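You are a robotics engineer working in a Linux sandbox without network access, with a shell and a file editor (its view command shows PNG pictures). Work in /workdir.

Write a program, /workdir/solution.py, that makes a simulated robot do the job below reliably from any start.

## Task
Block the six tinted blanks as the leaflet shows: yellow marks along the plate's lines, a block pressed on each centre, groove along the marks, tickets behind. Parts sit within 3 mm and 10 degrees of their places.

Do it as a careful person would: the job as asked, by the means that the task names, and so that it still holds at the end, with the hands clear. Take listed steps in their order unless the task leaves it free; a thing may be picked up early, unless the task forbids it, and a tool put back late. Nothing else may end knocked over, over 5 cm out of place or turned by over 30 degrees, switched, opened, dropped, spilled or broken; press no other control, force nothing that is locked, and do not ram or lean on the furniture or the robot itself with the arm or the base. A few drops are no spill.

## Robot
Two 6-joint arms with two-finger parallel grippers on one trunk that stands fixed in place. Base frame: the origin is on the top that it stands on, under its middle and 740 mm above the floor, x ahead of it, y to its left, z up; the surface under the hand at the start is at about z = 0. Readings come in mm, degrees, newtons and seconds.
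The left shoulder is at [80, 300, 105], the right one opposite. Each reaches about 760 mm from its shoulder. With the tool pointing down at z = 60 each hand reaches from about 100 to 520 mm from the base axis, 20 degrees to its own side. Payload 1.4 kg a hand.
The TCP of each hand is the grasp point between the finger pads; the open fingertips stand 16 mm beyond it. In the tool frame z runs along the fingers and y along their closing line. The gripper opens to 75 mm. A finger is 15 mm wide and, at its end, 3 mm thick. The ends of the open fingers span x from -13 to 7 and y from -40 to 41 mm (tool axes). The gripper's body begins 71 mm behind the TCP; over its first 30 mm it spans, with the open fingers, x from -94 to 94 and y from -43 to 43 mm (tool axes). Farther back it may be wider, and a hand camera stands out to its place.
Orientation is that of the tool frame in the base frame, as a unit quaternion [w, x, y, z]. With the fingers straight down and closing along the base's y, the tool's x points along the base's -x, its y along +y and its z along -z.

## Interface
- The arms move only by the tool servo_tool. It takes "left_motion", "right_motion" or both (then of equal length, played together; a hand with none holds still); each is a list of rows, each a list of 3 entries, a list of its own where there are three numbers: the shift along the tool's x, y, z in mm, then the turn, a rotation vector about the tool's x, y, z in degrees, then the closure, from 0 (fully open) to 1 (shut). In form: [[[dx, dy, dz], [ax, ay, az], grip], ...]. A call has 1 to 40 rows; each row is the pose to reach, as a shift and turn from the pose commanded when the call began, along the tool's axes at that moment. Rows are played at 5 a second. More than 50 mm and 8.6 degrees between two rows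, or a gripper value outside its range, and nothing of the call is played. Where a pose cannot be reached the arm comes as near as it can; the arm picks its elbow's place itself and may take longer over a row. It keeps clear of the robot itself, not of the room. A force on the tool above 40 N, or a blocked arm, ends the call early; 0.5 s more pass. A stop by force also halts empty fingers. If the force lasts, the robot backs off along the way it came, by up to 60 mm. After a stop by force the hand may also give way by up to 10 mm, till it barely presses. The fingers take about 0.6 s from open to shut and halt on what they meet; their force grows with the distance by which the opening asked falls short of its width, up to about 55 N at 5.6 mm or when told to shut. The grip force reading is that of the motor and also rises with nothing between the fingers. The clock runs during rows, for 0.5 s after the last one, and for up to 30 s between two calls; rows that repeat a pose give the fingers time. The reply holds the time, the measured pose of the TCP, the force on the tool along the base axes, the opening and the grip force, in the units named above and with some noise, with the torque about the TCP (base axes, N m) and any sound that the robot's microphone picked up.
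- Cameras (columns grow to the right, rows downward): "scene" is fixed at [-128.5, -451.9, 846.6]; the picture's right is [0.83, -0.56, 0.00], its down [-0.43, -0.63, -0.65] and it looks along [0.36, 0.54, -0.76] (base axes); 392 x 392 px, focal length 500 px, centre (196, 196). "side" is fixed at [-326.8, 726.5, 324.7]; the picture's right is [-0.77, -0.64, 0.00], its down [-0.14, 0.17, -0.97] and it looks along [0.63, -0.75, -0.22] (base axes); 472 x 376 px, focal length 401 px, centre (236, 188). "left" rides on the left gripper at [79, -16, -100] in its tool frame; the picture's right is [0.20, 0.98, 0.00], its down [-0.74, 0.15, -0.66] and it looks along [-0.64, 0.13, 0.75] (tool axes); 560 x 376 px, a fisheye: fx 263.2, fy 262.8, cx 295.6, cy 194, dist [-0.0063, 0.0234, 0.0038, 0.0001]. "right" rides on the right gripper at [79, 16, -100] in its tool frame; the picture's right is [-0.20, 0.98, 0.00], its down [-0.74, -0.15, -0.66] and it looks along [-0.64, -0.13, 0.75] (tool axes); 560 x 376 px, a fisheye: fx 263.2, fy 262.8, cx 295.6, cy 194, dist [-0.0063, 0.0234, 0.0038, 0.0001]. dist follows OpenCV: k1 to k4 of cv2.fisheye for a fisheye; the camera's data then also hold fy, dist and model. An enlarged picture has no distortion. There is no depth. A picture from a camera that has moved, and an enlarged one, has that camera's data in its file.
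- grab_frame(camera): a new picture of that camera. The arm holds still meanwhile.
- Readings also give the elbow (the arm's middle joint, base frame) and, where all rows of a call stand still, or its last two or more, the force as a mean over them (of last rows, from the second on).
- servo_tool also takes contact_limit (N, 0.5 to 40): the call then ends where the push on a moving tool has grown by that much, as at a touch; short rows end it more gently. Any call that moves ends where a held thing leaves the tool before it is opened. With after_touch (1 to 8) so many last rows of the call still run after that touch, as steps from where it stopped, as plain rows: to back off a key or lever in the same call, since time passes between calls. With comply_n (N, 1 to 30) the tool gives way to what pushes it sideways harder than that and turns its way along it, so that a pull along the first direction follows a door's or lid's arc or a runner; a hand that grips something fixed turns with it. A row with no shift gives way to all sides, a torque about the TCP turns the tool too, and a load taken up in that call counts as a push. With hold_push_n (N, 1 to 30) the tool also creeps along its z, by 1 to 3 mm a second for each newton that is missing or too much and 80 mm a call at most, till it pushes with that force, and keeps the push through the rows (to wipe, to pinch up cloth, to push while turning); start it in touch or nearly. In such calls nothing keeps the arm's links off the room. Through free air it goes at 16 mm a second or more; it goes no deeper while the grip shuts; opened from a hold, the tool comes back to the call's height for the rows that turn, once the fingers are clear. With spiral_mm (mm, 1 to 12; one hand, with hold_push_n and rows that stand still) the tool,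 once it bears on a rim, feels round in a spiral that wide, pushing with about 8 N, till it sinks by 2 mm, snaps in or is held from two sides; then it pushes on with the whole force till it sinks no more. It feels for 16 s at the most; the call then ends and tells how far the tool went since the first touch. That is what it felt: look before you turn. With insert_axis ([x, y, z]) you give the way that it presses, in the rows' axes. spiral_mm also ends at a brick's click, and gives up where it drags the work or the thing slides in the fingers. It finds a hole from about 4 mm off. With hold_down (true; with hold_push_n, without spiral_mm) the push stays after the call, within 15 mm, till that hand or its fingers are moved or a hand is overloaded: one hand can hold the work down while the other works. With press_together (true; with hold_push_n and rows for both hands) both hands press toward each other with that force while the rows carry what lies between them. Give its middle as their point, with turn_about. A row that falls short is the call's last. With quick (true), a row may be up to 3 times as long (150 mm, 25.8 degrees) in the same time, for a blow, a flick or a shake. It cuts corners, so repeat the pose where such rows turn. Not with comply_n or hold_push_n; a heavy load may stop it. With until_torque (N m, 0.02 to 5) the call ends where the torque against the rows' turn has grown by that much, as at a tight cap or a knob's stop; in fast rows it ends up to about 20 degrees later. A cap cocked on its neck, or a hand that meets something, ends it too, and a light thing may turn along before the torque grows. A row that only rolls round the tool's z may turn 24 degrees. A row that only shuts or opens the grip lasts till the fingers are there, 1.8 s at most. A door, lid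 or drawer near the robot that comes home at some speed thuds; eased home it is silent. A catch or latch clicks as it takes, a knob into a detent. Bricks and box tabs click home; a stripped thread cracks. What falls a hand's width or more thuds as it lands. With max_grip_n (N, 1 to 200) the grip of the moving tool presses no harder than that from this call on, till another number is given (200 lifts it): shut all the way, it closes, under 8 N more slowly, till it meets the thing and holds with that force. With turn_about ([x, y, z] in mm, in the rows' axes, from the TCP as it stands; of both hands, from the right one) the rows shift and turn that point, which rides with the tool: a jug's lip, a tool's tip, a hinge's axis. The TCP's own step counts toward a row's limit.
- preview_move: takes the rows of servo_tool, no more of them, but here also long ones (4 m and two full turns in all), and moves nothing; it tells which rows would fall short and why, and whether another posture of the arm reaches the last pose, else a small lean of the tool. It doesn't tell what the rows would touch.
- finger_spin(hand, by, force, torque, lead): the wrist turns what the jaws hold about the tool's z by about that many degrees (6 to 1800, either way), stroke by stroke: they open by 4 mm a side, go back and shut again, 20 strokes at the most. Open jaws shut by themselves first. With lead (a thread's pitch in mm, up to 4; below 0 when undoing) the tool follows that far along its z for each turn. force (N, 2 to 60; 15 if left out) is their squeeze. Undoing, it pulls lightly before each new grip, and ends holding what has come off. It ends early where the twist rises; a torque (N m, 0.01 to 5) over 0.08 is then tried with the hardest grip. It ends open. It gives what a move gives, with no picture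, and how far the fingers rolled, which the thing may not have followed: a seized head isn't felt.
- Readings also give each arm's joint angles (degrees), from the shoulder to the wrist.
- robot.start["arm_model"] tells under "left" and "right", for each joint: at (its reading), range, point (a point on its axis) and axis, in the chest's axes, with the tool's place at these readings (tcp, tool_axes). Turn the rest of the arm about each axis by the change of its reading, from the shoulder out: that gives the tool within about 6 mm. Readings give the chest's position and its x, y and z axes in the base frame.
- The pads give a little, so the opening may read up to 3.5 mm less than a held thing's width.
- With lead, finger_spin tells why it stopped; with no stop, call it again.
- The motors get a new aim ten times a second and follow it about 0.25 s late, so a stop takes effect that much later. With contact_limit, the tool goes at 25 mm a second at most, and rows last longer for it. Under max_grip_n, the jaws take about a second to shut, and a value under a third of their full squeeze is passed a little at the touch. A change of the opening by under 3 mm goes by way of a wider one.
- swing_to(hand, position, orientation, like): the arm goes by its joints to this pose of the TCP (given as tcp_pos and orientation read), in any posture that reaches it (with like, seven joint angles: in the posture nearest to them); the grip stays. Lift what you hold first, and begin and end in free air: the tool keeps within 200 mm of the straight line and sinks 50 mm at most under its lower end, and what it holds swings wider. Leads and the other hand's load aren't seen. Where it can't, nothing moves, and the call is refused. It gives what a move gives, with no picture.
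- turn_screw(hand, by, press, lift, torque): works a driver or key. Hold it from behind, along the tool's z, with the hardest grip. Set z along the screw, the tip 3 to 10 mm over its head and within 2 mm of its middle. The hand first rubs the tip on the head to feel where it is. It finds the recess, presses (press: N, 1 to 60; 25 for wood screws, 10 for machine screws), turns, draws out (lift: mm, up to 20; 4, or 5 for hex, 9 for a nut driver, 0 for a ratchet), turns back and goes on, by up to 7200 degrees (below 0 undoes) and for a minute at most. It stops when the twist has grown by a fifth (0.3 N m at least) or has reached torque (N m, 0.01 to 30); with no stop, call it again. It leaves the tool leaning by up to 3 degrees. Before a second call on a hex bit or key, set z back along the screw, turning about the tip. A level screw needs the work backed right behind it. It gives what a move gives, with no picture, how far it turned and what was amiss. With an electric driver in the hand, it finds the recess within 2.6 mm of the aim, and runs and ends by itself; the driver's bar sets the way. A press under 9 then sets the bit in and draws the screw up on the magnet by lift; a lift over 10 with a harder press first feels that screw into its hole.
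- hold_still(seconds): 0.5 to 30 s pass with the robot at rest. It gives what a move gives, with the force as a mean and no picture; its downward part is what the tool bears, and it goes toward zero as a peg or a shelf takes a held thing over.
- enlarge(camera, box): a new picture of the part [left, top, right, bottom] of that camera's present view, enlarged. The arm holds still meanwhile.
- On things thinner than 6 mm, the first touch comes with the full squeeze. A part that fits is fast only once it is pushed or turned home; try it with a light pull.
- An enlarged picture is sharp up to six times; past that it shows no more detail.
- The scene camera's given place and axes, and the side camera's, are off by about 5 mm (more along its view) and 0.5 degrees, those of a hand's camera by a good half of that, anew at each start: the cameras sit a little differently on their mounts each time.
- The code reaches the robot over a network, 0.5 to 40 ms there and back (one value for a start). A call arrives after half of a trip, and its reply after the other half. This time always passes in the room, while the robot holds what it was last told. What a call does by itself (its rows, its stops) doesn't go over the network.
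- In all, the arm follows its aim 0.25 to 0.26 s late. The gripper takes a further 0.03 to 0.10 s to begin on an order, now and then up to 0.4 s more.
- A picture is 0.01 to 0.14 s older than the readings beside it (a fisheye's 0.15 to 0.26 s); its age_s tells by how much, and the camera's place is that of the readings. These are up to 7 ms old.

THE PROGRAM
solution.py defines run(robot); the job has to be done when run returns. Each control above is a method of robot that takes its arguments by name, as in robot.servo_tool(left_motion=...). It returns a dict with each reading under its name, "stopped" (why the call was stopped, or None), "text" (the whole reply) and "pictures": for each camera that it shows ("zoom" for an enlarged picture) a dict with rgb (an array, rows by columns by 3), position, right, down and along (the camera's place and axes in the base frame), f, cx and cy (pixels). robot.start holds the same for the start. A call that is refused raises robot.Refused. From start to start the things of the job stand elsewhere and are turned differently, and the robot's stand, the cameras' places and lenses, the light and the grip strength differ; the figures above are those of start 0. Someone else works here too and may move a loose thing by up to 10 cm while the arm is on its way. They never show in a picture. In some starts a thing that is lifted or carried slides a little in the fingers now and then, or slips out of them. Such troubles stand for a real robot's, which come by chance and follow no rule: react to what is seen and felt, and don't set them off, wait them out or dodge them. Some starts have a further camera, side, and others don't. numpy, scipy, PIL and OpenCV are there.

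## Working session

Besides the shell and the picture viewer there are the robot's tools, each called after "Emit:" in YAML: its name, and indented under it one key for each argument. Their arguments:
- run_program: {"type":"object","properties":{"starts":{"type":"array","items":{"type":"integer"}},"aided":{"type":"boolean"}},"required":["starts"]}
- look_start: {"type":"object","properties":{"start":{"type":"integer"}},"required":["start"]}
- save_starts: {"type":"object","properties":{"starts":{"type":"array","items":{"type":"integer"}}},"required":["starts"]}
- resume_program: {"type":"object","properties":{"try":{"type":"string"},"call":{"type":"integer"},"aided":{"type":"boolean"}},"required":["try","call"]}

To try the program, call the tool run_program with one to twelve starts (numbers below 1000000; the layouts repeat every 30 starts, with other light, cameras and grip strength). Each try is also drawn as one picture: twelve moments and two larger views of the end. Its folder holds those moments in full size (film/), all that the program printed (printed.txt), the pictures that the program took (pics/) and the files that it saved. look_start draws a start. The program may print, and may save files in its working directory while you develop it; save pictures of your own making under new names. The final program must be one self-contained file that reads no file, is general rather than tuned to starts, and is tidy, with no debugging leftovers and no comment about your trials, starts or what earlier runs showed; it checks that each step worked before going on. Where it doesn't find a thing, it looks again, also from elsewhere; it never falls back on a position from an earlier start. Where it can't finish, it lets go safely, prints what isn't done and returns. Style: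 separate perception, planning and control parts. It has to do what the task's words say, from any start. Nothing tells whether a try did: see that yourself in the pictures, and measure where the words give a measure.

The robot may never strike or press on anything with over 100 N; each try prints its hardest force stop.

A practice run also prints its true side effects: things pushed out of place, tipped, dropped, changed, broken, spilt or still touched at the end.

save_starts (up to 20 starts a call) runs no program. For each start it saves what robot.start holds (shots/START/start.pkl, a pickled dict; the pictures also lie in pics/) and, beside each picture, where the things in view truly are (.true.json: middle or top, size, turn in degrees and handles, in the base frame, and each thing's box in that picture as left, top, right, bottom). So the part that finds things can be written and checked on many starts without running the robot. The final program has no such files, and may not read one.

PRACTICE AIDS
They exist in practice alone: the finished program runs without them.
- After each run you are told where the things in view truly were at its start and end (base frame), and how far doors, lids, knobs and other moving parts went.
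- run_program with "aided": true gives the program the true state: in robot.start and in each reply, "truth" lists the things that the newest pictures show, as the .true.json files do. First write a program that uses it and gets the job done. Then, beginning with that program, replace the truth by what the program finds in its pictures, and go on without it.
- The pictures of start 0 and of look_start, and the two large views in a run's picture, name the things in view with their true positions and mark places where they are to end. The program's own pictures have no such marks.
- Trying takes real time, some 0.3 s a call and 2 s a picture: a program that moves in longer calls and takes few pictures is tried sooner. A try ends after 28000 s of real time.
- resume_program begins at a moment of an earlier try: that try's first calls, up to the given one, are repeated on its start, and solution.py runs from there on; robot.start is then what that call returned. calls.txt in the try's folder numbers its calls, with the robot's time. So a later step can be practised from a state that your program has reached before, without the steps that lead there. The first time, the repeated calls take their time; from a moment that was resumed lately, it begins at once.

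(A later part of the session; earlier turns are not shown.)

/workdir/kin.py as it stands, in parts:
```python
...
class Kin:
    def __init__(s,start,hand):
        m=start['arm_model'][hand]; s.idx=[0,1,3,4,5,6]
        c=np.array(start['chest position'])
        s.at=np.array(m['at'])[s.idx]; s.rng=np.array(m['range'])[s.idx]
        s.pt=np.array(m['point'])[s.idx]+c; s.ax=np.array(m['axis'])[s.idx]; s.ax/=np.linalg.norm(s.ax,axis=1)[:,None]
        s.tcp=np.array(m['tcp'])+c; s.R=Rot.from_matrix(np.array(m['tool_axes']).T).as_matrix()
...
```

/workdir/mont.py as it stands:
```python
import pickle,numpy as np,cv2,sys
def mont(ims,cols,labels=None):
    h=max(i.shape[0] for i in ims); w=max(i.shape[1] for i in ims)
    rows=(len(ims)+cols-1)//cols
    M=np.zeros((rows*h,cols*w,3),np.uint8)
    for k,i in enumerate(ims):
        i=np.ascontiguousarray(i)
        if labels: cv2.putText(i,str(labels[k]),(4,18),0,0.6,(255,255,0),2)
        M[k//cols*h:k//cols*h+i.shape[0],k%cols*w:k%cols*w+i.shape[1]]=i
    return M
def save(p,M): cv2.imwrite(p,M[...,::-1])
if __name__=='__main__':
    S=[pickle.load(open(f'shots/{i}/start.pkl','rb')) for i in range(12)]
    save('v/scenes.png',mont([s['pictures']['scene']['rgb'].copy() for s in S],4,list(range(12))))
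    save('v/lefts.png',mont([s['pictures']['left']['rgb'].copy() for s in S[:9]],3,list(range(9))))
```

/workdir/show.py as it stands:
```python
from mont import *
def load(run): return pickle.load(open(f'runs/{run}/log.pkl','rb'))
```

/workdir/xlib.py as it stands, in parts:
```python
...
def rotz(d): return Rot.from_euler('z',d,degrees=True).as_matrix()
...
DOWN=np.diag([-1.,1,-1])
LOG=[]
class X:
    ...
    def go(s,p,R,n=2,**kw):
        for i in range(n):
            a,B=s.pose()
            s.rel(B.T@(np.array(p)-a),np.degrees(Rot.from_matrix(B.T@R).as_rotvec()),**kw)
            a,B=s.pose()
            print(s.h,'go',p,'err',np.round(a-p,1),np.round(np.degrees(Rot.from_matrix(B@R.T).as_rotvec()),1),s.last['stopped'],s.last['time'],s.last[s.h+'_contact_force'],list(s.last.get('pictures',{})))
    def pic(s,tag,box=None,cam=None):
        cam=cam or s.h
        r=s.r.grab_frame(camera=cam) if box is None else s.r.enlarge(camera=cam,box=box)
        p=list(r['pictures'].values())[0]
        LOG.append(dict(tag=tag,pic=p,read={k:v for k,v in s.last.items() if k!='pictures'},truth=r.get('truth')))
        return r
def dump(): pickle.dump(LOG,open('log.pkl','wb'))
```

View /workdir/v/a.png

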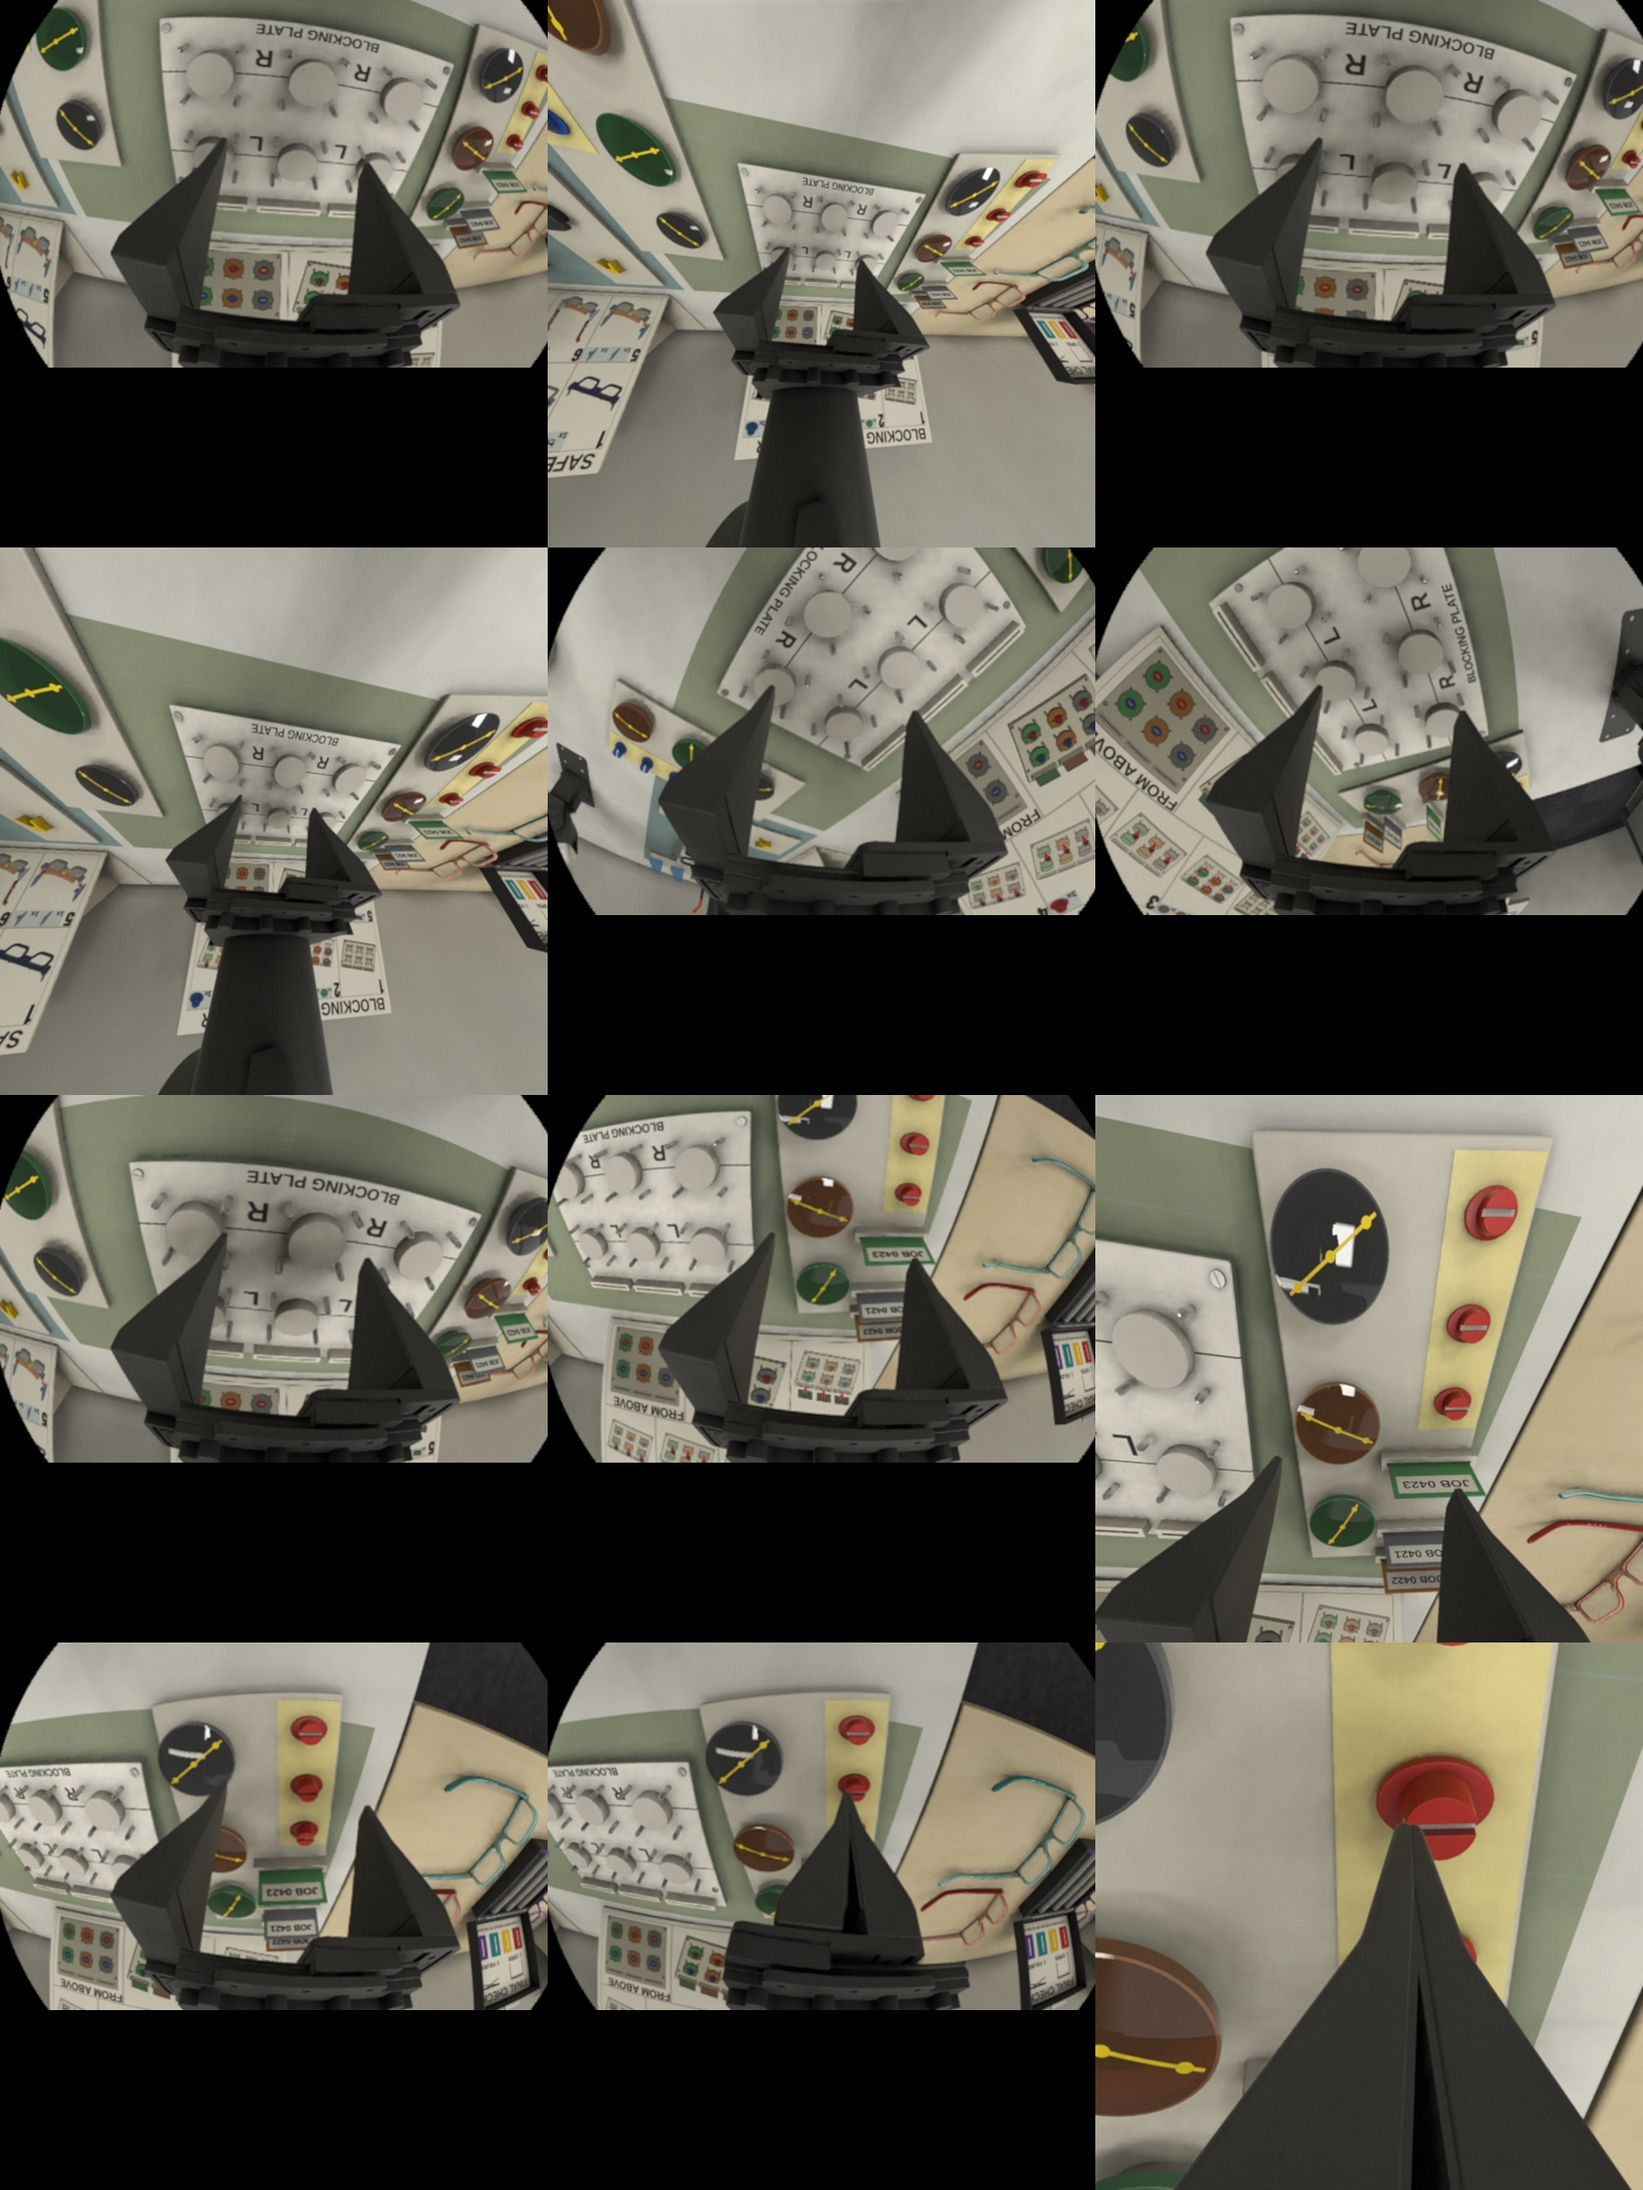

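```bash
cd /workdir; cat > cam.py <<'E'
import numpy as np, cv2, json, pickle
from scipy.spatial.transform import Rotation as Rot
class Cam:
    def __init__(s,p):
        s.rgb=p.get('rgb'); s.pos=np.array(p['position'],float)
        s.R=Rot.from_matrix(np.array([p['right'],p['down'],p['along']]).T).as_matrix()
        s.f=p['f'];s.fy=p.get('fy',s.f);s.c=np.array([p['cx'],p['cy']])-.5
        s.k=np.array(p['dist']) if p.get('model')=='fisheye' else None
    def moved(s,x):
        import copy
        c=copy.copy(s); c.pos=s.pos+x[:3]; c.R=Rot.from_rotvec(np.radians(x[3:6])).as_matrix()@s.R; return c
    def proj(s,P):
        q=(np.asarray(P,float)-s.pos)@s.R
        if s.k is None: u=q[...,:2]/np.maximum(q[...,2:],1e-3)
        else:
            r=np.maximum(np.hypot(q[...,0],q[...,1]),1e-9);t=np.arctan2(r,q[...,2]);t2=t*t
            u=q[...,:2]*(t*(1+t2*(s.k[0]+t2*(s.k[1]+t2*(s.k[2]+t2*s.k[3]))))/r)[...,None]
        return u*[s.f,s.fy]+s.c
    def ray(s,uv):
        u=(np.asarray(uv,float)-s.c)/[s.f,s.fy]
        if s.k is None: d=np.concatenate([u,np.ones_like(u[...,:1])],-1)
        else:
            td=np.maximum(np.linalg.norm(u,axis=-1),1e-9);t=td.copy()
            for _ in range(8):
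                t2=t*t;t=td/(1+t2*(s.k[0]+t2*(s.k[1]+t2*(s.k[2]+t2*s.k[3]))))
            d=np.concatenate([u*(np.sin(t)/td)[...,None],np.cos(t)[...,None]],-1)
        d=d@s.R.T
        return d/np.linalg.norm(d,axis=-1,keepdims=True)
    def onz(s,uv,z):
        d=s.ray(uv); return s.pos+d*((z-s.pos[2])/d[...,2])[...,None]
    def top(s,c,size,z,mm=0.5,yaw=0):
        a=(np.arange(int(size[0]/mm))+.5)*mm-size[0]/2;b=(np.arange(int(size[1]/mm))+.5)*mm-size[1]/2
        A,B=np.meshgrid(-a,-b,indexing='ij');cs,sn=np.cos(np.radians(yaw)),np.sin(np.radians(yaw))
        P=np.stack([c[0]+cs*A-sn*B,c[1]+sn*A+cs*B,np.full_like(A,z)],-1)
        uv=s.proj(P).astype(np.float32)
        return cv2.remap(s.rgb,uv[...,0],uv[...,1],cv2.INTER_CUBIC)
def loadpic(path):
    p=json.load(open(path+'.json'));p['rgb']=cv2.imread(path+'.png')[...,::-1].copy();return Cam(p)
def grid(im,size,mm,step=10):
    im=np.ascontiguousarray(im);h,w=im.shape[:2];o=im.copy()
    for v in range(-int(size[1]/2//step)*step,int(size[1]/2)+1,step):
        x=int(w/2-v/mm);cv2.line(o,(x,0),(x,h),(0,120,255),1)
        if v%(2*step)==0:cv2.putText(im,str(v),(x-10,10),0,.35,(255,0,0),1)
    for v in range(-int(size[0]/2//step)*step,int(size[0]/2)+1,step):
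        y=int(h/2-v/mm);cv2.line(o,(0,y),(w,y),(0,120,255),1)
        if v%(2*step)==0:cv2.putText(im,str(v),(0,y+4),0,.35,(255,0,0),1)
    return cv2.addWeighted(im,.8,o,.2,0)
E
python3 -c "
from cam import *
from mont import *
c=loadpic('runs/004_start2/pics/006_zoom')
save('v/a.png',grid(c.top([340,170],[240,280],8,0.28),[240,280],.28))
"
```

```text
(no output)
```

View /workdir/v/a.png

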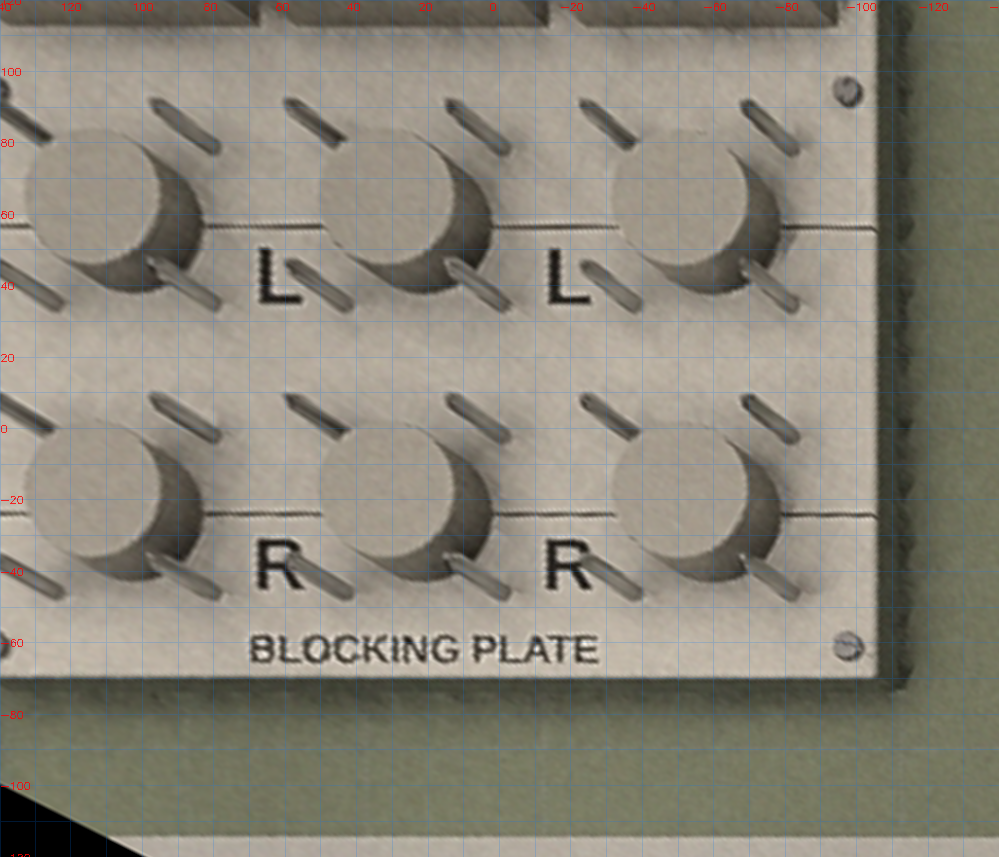

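```bash
cd /workdir; sed -n '1,/^def loadpic/p' cam.py | head -n -1 > camlib.py; cat camlib.py xlib.py > solution.py; cat >> solution.py <<'E'
def run(robot):
    import builtins
    L=X(robot,'left')
    def at(tag,pts):
        L.pic('f'); c=Cam(LOG[-1]['pic'])
        for P,w in pts:
            u,v=c.proj(P); u=np.clip(u,w/2,560-w/2); v=np.clip(v,w/2,376-w/2)
            L.pic(tag,[int(u-w/2),int(v-w/2),int(u+w/2),int(v+w/2)])
    L.go([330,330,120],DOWN,1)
    L.go([370,150,90],DOWN); at('p',[([316,190,20],120),([396,190,20],110),([456,190,15],100),([356,190,10],280)])
    L.go([440,140,80],DOWN); at('p',[([396,190,20],120),([456,190,15],120),([456,110,15],120),([420,150,10],280)])
    L.go([450,150,90],rotz(90)@DOWN); at('p',[([396,190,20],120),([456,190,15],120),([456,110,15],120),([420,150,10],280)])
    L.go([330,220,90],rotz(-90)@DOWN); at('p',[([316,190,20],120),([316,270,15],120),([356,190,10],280)])
    L.go([330,220,100],rotz(0)@DOWN,1)
    L.go([330,300,90],rotz(90)@DOWN); at('t',[([343,371,24],110),([279,440,16],94),([367,439,30],110),([450,450,30],110),([340,400,10],280)])
    L.go([400,380,100],rotz(90)@DOWN); at('t',[([428,382,24],130),([367,439,30],110),([450,450,30],110),([340,400,10],280)])
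    L.go([330,430,100],rotz(0)@DOWN); at('t',[([259,359,24],130),([279,440,16],94),([367,439,30],110),([340,400,10],280)])
    L.go([420,480,105],rotz(0)@DOWN); at('t',[([367,439,30],130),([450,450,30],110),([340,400,10],280)])
    dump()
import builtins
print=lambda *a,**k:None
E
```

```text
(no output)
```

Emit:
run_program:
  starts: [2]

```text
start 2: the program ran to its end; ended at 30 s after 57 calls; force stops 0; side effects: none; picture: runs/006_start2/film.png
truly, at the start (base frame, mm): tinted blank middle [259.0, 359.0, 24.0], turned -48.0 degrees; edging block middle [234.0, 434.0, 16.0], turned -83.0 degrees; tinted blank middle [359.0, -35.0, 24.0], turned -143.0 degrees; edging block middle [170.0, -102.0, 16.0], turned -93.0 degrees; job ticket middle [436.0, 448.0, 33.0], turned -83.0 degrees; tinted blank middle [189.0, -26.0, 24.0], turned -13.0 degrees; edging block middle [279.0, 440.0, 16.0], turned -83.0 degrees; tinted blank middle [343.0, 371.0, 24.0], turned -108.0 degrees; edging block middle [215.0, -104.0, 16.0], turned -93.0 degrees; job ticket middle [471.0, 453.0, 33.0], turned -83.0 degrees; tinted blank middle [428.0, 382.0, 24.0], turned -23.0 degrees; edging block middle [324.0, 446.0, 16.0], turned -83.0 degrees; tinted blank middle [274.0, -31.0, 24.0], turned -73.0 degrees; edging block middle [260.0, -107.0, 16.0], turned -93.0 degrees; job ticket middle [367.0, 439.0, 33.0], turned -83.0 degrees; left frame hinge middle [366.0, -316.0, 42.0], turned to 0.0 degrees (shut 0.0, open 80.0)
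truly, at the end (base frame, mm): tinted blank middle [259.0, 359.0, 24.0], turned -48.0 degrees; edging block middle [234.0, 434.0, 16.0], turned -83.0 degrees; tinted blank middle [359.0, -35.0, 24.0], turned -143.0 degrees; edging block middle [170.0, -102.0, 16.0], turned -93.0 degrees; job ticket middle [436.0, 448.0, 33.0], turned -83.0 degrees; tinted blank middle [189.0, -26.0, 24.0], turned -13.0 degrees; edging block middle [279.0, 440.0, 16.0], turned -83.0 degrees; tinted blank middle [343.0, 371.0, 24.0], turned -108.0 degrees; edging block middle [215.0, -104.0, 16.0], turned -93.0 degrees; job ticket middle [471.0, 453.0, 33.0], turned -83.0 degrees; tinted blank middle [428.0, 382.0, 24.0], turned -23.0 degrees; edging block middle [324.0, 446.0, 16.0], turned -83.0 degrees; tinted blank middle [274.0, -31.0, 24.0], turned -73.0 degrees; edging block middle [260.0, -107.0, 16.0], turned -93.0 degrees; job ticket middle [367.0, 439.0, 33.0], turned -83.0 degrees; left frame hinge middle [366.0, -316.0, 42.0], turned to 0.0 degrees (shut 0.0, open 80.0)
truly, parts that move: left frame hinge turns from 0 (shut) to 80 (open) degrees: 0 at the start, 0 to 0 on the way, 0 at the end
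```

```bash
cd /workdir; python3 -c "
from show import *
L=load('006_start2')
print([(i,l['tag'],int(l['pic']['f'])) for i,l in enumerate(L)])
I=(1,2,6,7,11,12)
save('v/a.png',mont([L[i]['pic']['rgb'].copy() for i in I],3,I))
I=(20,21,22,27,28,32)
save('v/b.png',mont([L[i]['pic']['rgb'].copy() for i in I],3,I))
"
```

```text
[(0, 'f', 263), (1, 'p', 781), (2, 'p', 1232), (3, 'p', 1410), (4, 'p', 354), (5, 'f', 263), (6, 'p', 832), (7, 'p', 1080), (8, 'p', 1069), (9, 'p', 377), (10, 'f', 263), (11, 'p', 1119), (12, 'p', 1144), (13, 'p', 889), (14, 'p', 369), (15, 'f', 263), (16, 'p', 974), (17, 'p', 1059), (18, 'p', 361), (19, 'f', 263), (20, 't', 1267), (21, 't', 1447), (22, 't', 1153), (23, 't', 889), (24, 't', 397), (25, 'f', 263), (26, 't', 933), (27, 't', 1278), (28, 't', 1180), (29, 't', 351), (30, 'f', 263), (31, 't', 696), (32, 't', 1083), (33, 't', 1275), (34, 't', 365), (35, 'f', 263), (36, 't', 766), (37, 't', 1206), (38, 't', 313)]
```

View /workdir/v/a.png

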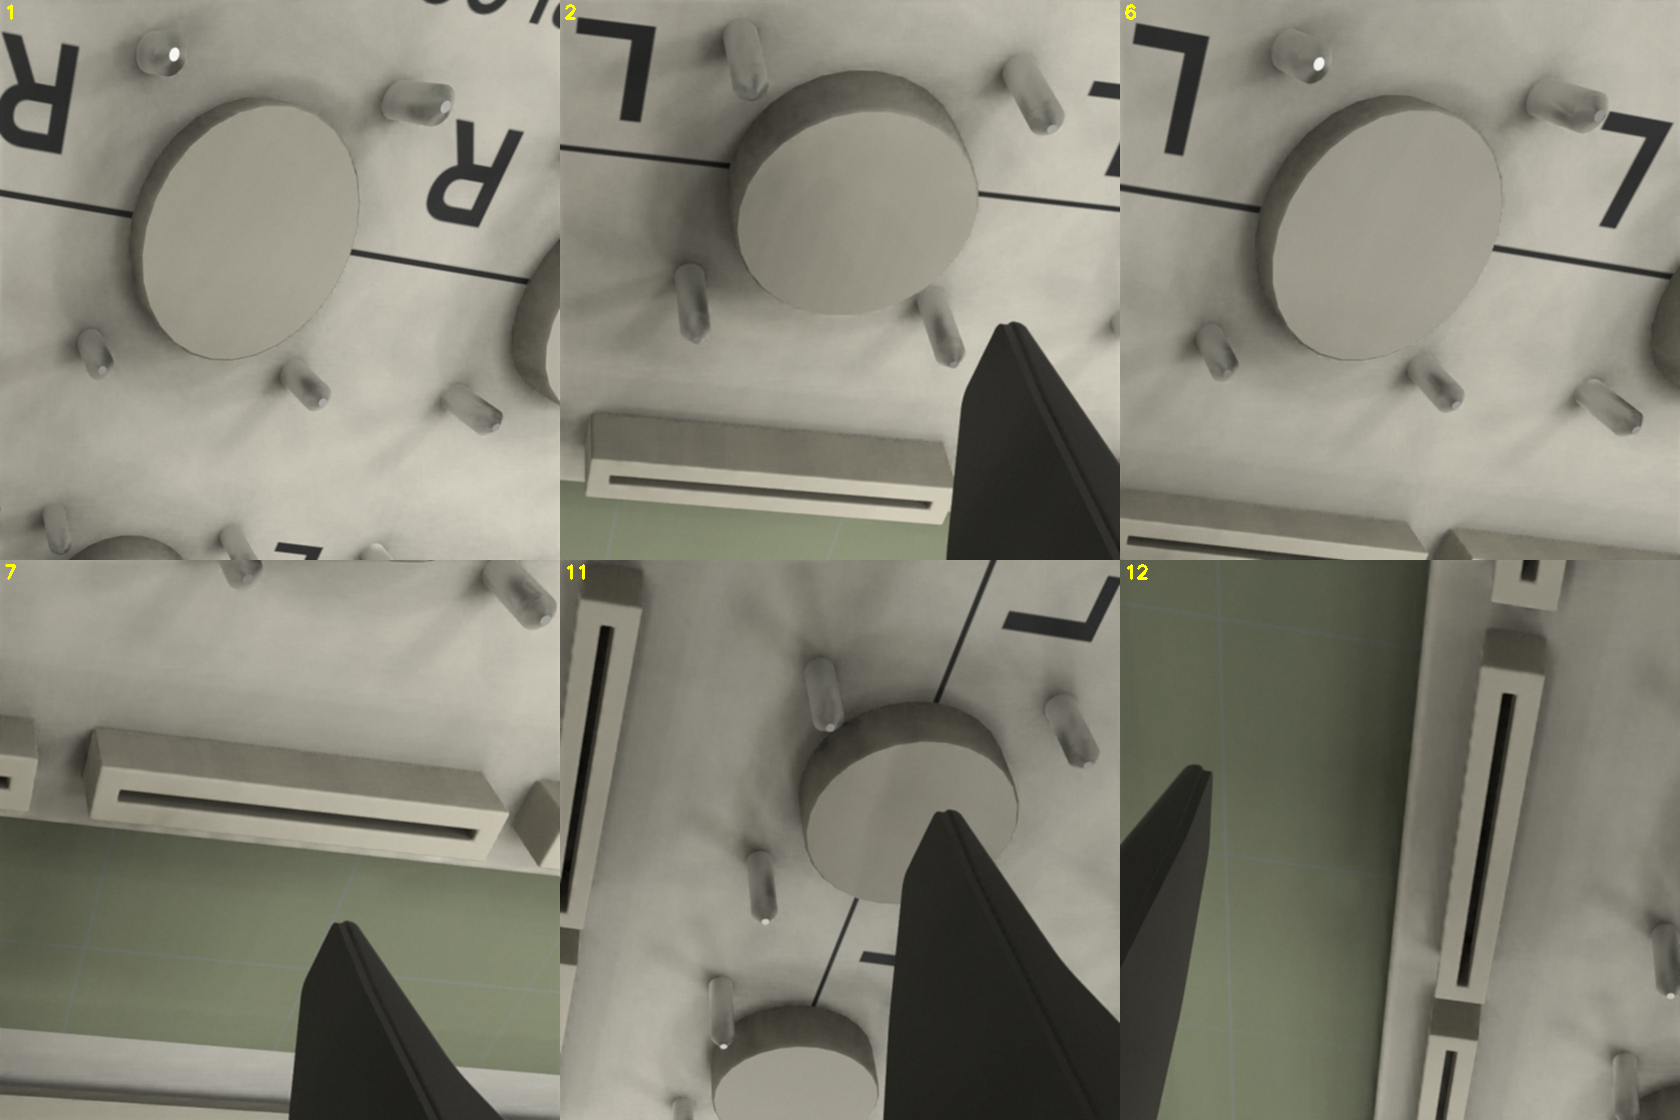

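View /workdir/v/b.png

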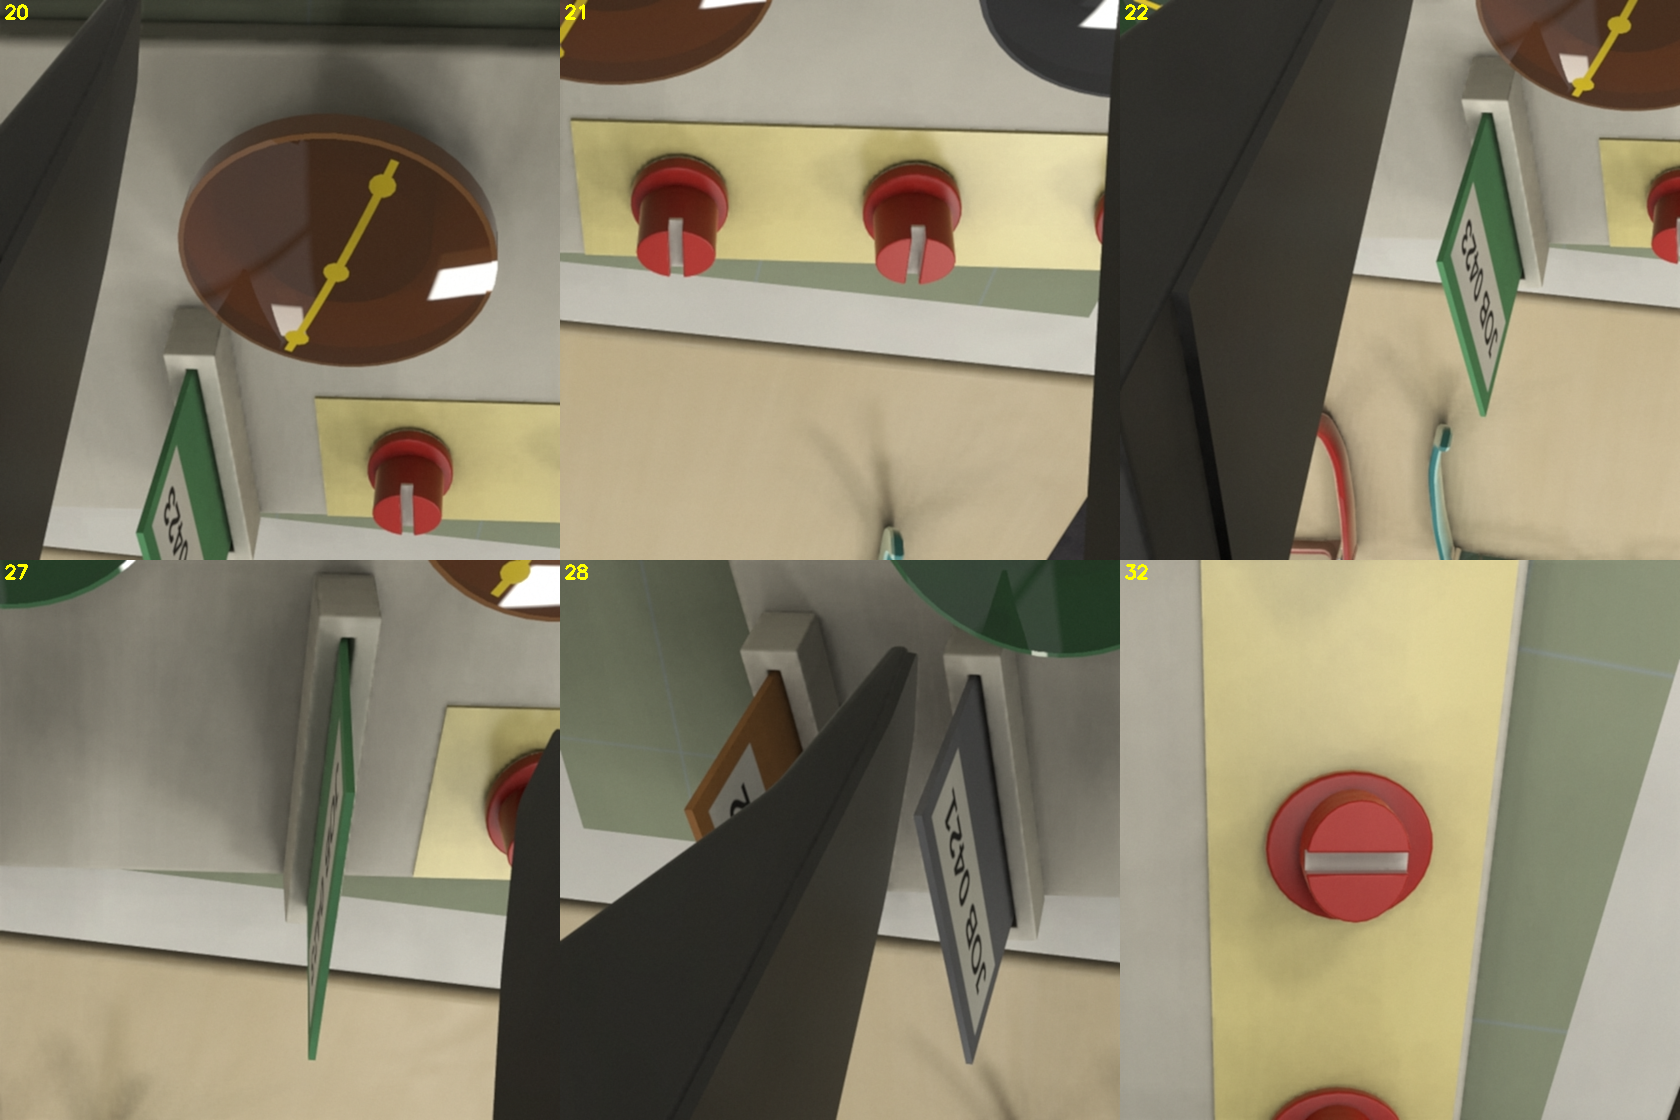

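```bash
cd /workdir; cat > ba.py <<'E'
from cam import *
from mont import *
from scipy.optimize import least_squares
from scipy.ndimage import gaussian_filter1d
def seg(a,b,step,kind,w=0):
    a=np.array(a,float);b=np.array(b,float);return ('s',a,b,step,kind,w)
def pts_of(items):
    P=[];T=[];K=[];W=[]
    for it in items:
        if it[0]=='s':
            _,a,b,n,kind,w=it;t=(np.arange(n)+.5)/n
            p=a+t[:,None]*(b-a);d=np.tile((b-a)/np.linalg.norm(b-a),(n,1))
        else:
            _,c,r,n,kind,w=it;t=(np.arange(n)+.5)/n*2*np.pi
            p=np.array(c)+r*np.c_[np.cos(t),np.sin(t),0*t];d=np.c_[-np.sin(t),np.cos(t),0*t]
        P.append(p);T.append(d);K+=[kind]*len(p);W+=[w]*len(p)
    return np.vstack(P),np.vstack(T),np.array(K),np.array(W,float)
def rect(x0,x1,y0,y1,z,nx,ny,kind):
    return [seg([x0,y0,z],[x1,y0,z],nx,kind),seg([x1,y0,z],[x1,y1,z],ny,kind),seg([x1,y1,z],[x0,y1,z],nx,kind),seg([x0,y1,z],[x0,y0,z],ny,kind)]
def measure(c,P,T,K,W,rng,img=None):
    """kind: 1 inside brighter, -1 inside darker, 0 any step, 2 dark line"""
    g=np.log(c.rgb.astype(np.float32).mean(2)+8) if img is None else img
    uv=c.proj(P);t=c.proj(P+T*.2)-uv;t/=np.linalg.norm(t,axis=1)[:,None];n=np.c_[-t[:,1],t[:,0]]
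    out=np.cross(T,[0,0,1.]);vert=np.linalg.norm(out,axis=1)<.5;out[vert]=[1,0,0]
    sc=((c.proj(P+out*.2)-uv)*n).sum(1)*5;n*=np.sign(sc)[:,None];sc=abs(sc)
    m=int(rng*2)+24;s=np.arange(-m,m+1)*.5
    prof=0
    for o in (-2,-1,0,1,2):
        q=(uv[:,None]+n[:,None]*s[None,:,None]+t[:,None]*o).astype(np.float32)
        prof=prof+cv2.remap(g,q[...,0],q[...,1],cv2.INTER_LINEAR,borderMode=cv2.BORDER_REPLICATE)/5
    d=gaussian_filter1d(prof,2,axis=1,order=1)*8
    R=np.where((K==1)[:,None],-d,np.where((K==-1)[:,None],d,abs(d)))
    for i in np.where(K==2)[0]:
        h=int(np.clip(round(W[i]*sc[i]),3,20));R[i]=np.minimum(np.roll(-d[i],h),np.roll(d[i],-h))+.3*(np.roll(-d[i],h)+np.roll(d[i],-h))
    Rw=R*np.exp(-.5*(s/(rng))**2);Rw[:,abs(s)>rng]=-1
    j=Rw.argmax(1);i=np.arange(len(P));a,b,e=R[i,j-1],R[i,j],R[i,j+1]
    off=s[j]+.5*np.clip(.5*(a-e)/np.minimum(a-2*b+e,-1e-9),-1,1)
    h,w=g.shape
    dark=cv2.erode(c.rgb.max(2),np.ones((5,5),np.uint8))
    ok=(b>.04)&(b>=a)&(b>=e)&(uv[:,0]>4)&(uv[:,0]<w-5)&(uv[:,1]>4)&(uv[:,1]<h-5)&(((P-c.pos)@c.R[:,2])>20)
    return uv+n*off[:,None],n,ok,b
def overlay(c,P,ok=None,col=(255,0,0),s=1):
    im=cv2.resize(c.rgb,None,fx=s,fy=s,interpolation=cv2.INTER_CUBIC)
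    for k,p in enumerate(c.proj(P)):
        if np.isfinite(p).all() and abs(p).max()<3000: cv2.circle(im,tuple(int(round(v)) for v in ((p+.5)*s-.5)*16),14,col if ok is None or ok[k] else (0,0,255),-1,cv2.LINE_AA,4)
    return im
G0=dict(x0=-86,x1=114,hy=125,pr=19,pz=12,hx0=96,hx1=106,hl=36,hz=12,sx=101,sw=1.25,sl=31,Ly=42.6,Lx=19.5,Ry=44,Rx=-48,lx=40)
def plate(g,lvl=2):
    z=8;it=rect(g['x0'],g['x1'],-g['hy'],g['hy'],z,30,36,1)
    if lvl>0:
        for x in (-g['lx'],g['lx']):
            for a,b in ((-124,-104),(-56,-24),(24,56),(104,124)): it.append(seg([x,a,z],[x,b,z],6,2,.8))
        for y in (0,-80):
            it+=[seg([22,g['Ly']+y,z],[33,g['Ly']+y,z],5,2,2.5),seg([g['Lx'],34+y,z],[g['Lx'],41+y,z],4,2,2.5),seg([-60,g['Ry']+y,z],[-56,g['Ry']+y,z],3,2,2.5),seg([g['Rx'],38+y,z],[g['Rx'],42+y,z],3,2,2.5)]
    if lvl>1:
        for y in (-80,0,80):
            for x in (-40,40): it.append(('c',[x,y,z+g['pz']],g['pr'],24,0,0))
            it+=rect(g['hx0'],g['hx1'],y-g['hl'],y+g['hl'],z+g['hz'],3,12,1)
            it+=[seg([g['sx'],y-28,z+g['hz']],[g['sx'],y+28,z+g['hz']],12,2,2.5)]
    return pts_of(it)
def fit(c,model,org,rngs,x=None):
    x=np.zeros(6) if x is None else x
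    for rng,lvl in rngs:
        P,T,K,W=model(lvl);P=P+org
        m,n,ok,b=measure(c.moved(x),P,T,K,W,rng)
        f=lambda x:np.r_[((c.moved(x).proj(P[ok])-m[ok])*n[ok]).sum(1)/(rng/5),x[:3]/15,x[3:]/5]
        x=least_squares(f,x,loss='cauchy',max_nfev=15).x
    r=f(x)[:-6]*rng/5
    return x,(abs(r)<1).sum(),P,ok
if __name__=='__main__':
    L=pickle.load(open('runs/006_start2/log.pkl','rb'));ims=[]
    org=np.array([356.3,190,0])
    for i in (0,5,10,15):
        c=Cam(L[i]['pic'])
        x,nin,P,ok=fit(c,lambda l:plate(G0,l),org,[(30,0),(20,0),(12,0),(8,1),(5,1),(4,2),(3,2),(2,2)])
        print(i,x.round(1),nin)
        ims.append(overlay(c.moved(x),P,ok,s=1.4))
    save('v/a.png',mont(ims,2))
E
python3 ba.py
```

```text
0 [ 4.9  0.5 -6.6  2.  -2.5 -3.7] 267
5 [ 29.9   5.8 -12.3  -1.1   1.6  -5.5] 68
10 [-0.7  1.1 -9.4  2.5 -1.6 -4. ] 251
15 [-0.   1.9 -7.   1.2 -1.2 -3.9] 186
```

View /workdir/v/a.png

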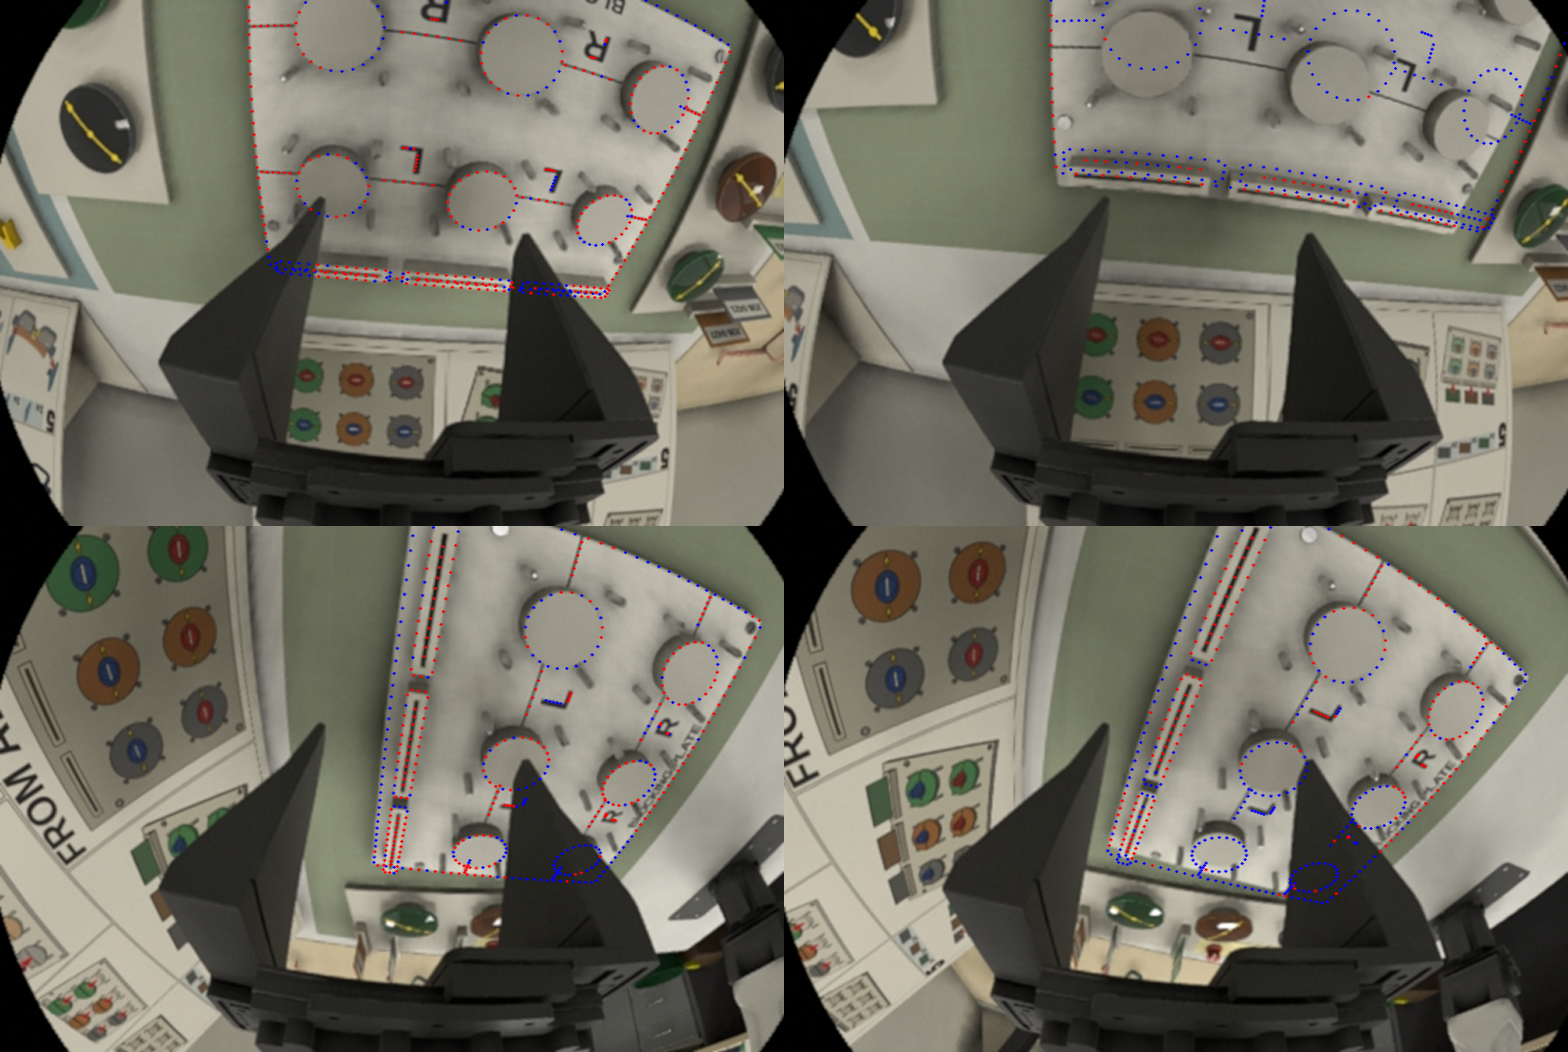

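```bash
cd /workdir; cat > ba2.py <<'E'
from ba import *
L=pickle.load(open('runs/006_start2/log.pkl','rb'));L5=pickle.load(open('runs/005_start2/log.pkl','rb'))
org=np.array([356.3,190,0])
groups=[[L[i] for i in g] for g in ([0,1,2,3,4],[5,6,7,8,9],[10,11,12,13,14],[15,16,17,18])]+[[L5[i]] for i in (1,3,5,7,9,11,13,15,17)]
cams=[[Cam(l['pic']) for l in g] for g in groups]
X=[]
for g in cams:
    x,nin,P,ok=fit(g[0],lambda l:plate(G0,l),org,[(9,1),(7,1),(5,1),(4,2),(3,2),(2,2)],np.array([2,1,-7,2,-2,-4.]));X.append(x);print(x.round(1),nin)
X=np.array(X);keys=list(G0);keys.remove('lx');g=dict(G0)
for rng in (8,5,4,3):
    P,T,K,W=plate(g);M=[]
    for gi,cs in enumerate(cams):
        for c in cs:
            r=rng*(1 if c.f>400 else .4)
            m,n,ok,b=measure(c.moved(X[gi]),P+org,T,K,W,r); ok&=b>.06;M.append((gi,c,m[ok],n[ok],ok,r))
    def f(v):
        gg=dict(g,**dict(zip(keys,v[:len(keys)])));P=plate(gg)[0]+org;x=v[len(keys):].reshape(-1,6)
        return np.concatenate([((c.moved(x[gi]).proj(P[ok])-m)*n).sum(1)/(r/5) for gi,c,m,n,ok,r in M])
    s=least_squares(f,np.r_[[g[k] for k in keys],X.ravel()],loss='cauchy',max_nfev=12)
    g.update(zip(keys,s.x[:len(keys)]));X=s.x[len(keys):].reshape(-1,6)
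    print({k:round(float(v),2) for k,v in g.items()},np.median(abs(s.fun)))
print(X.round(1))
pickle.dump((g,X),open('ba2.pkl','wb'))
P=plate(g)[0]+org
pins=np.array([[x+a,y+b,z] for x in(-40,40) for y in (-80,0,80) for a in (-21.5,21.5) for b in (-21.5,21.5) for z in (8,26)])+org
save('v/a.png',mont([overlay(cams[a][b].moved(X[a]),np.vstack([P,pins])) for a,b in((0,1),(0,2),(1,2),(2,1),(2,2),(0,4))],3))
E
python3 ba2.py
```

```text
[ 5.   0.6 -6.6  2.  -2.5 -3.7] 260
[ 4.8 -1.5 -5.8  2.  -2.1 -3.9] 201
[-0.5  1.3 -9.6  2.5 -1.6 -4. ] 268
[-2.5 -1.2 -4.5  2.2 -2.1 -4. ] 258
[ 3.8 -0.4 -6.6  2.1 -2.2 -4. ] 275
[ 5.3  1.3 -5.9  2.1 -2.  -3.7] 273
[13.9  2.6 -0.1  1.6  0.4 -3.8] 155
[ 4.8 -1.  -6.4  2.4 -2.2 -3.8] 252
[ 6.9 -4.4 -0.6  2.1 -2.6 -3.7] 265
[-0.   1.6 -6.   2.1 -2.  -3.9] 248
[ 6.6 -1.4 -5.1  1.6 -2.7 -3.5] 302
[ 5.4  1.4 -4.4  2.6 -1.4 -3.9] 280
[ 3.7  1.6 -6.6  1.9 -2.5 -3.7] 193
{'x0': -85.01, 'x1': 114.54, 'hy': 124.59, 'pr': 18.61, 'pz': 12.01, 'hx0': 95.08, 'hx1': 105.1, 'hl': 35.06, 'hz': 12.98, 'sx': 100.06, 'sw': 6.77, 'sl': 31.38, 'Ly': 43.73, 'Lx': 19.67, 'Ry': 44.67, 'Rx': -48.02, 'lx': 40.0} 0.29922251176002057
{'x0': -84.98, 'x1': 114.66, 'hy': 124.52, 'pr': 18.57, 'pz': 11.95, 'hx0': 95.06, 'hx1': 105.04, 'hl': 35.01, 'hz': 13.02, 'sx': 100.04, 'sw': -168008.4, 'sl': 82502.46, 'Ly': 43.79, 'Lx': 19.69, 'Ry': 44.68, 'Rx': -48.02, 'lx': 40.0} 0.3666016206311293
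{'x0': -84.98, 'x1': 114.68, 'hy': 124.48, 'pr': 18.56, 'pz': 11.92, 'hx0': 95.08, 'hx1': 105.02, 'hl': 34.98, 'hz': 13.0, 'sx': 100.04, 'sw': -151891971.47, 'sl': 32868820.14, 'Ly': 43.79, 'Lx': 19.7, 'Ry': 44.66, 'Rx': -48.02, 'lx': 40.0} 0.3999620152430602
{'x0': -84.98, 'x1': 114.72, 'hy': 124.48, 'pr': 18.56, 'pz': 11.91, 'hx0': 95.09, 'hx1': 105.03, 'hl': 34.97, 'hz': 13.01, 'sx': 100.05, 'sw': 13880040502.76, 'sl': 22765268722.36, 'Ly': 43.78, 'Lx': 19.71, 'Ry': 44.66, 'Rx': -48.02, 'lx': 40.0} 0.4450551861016506
[[ 5.   1.  -7.3  2.  -2.5 -3.7]
 [ 3.2 -0.7 -7.3  2.  -2.7 -3.9]
 [-3.4  0.8 -8.   2.5 -2.3 -4. ]
 [-4.3 -1.3 -5.7  2.4 -2.3 -4. ]
 [ 4.   1.3 -7.5  1.8 -2.4 -4.1]
 [ 5.2  2.6 -6.8  1.9 -2.3 -3.7]
 [13.5  3.5 -3.2  1.6 -0.1 -3.8]
 [ 4.8  0.7 -6.8  2.1 -2.3 -3.9]
 [ 7.1 -3.5 -1.8  2.  -2.8 -3.7]
 [-0.7  2.9 -7.1  2.  -2.3 -4. ]
 [ 6.1 -0.6 -5.7  1.5 -2.9 -3.5]
 [ 5.3  2.6 -6.   2.3 -1.7 -4. ]
 [ 4.2  2.2 -7.5  1.8 -2.7 -3.7]]
```

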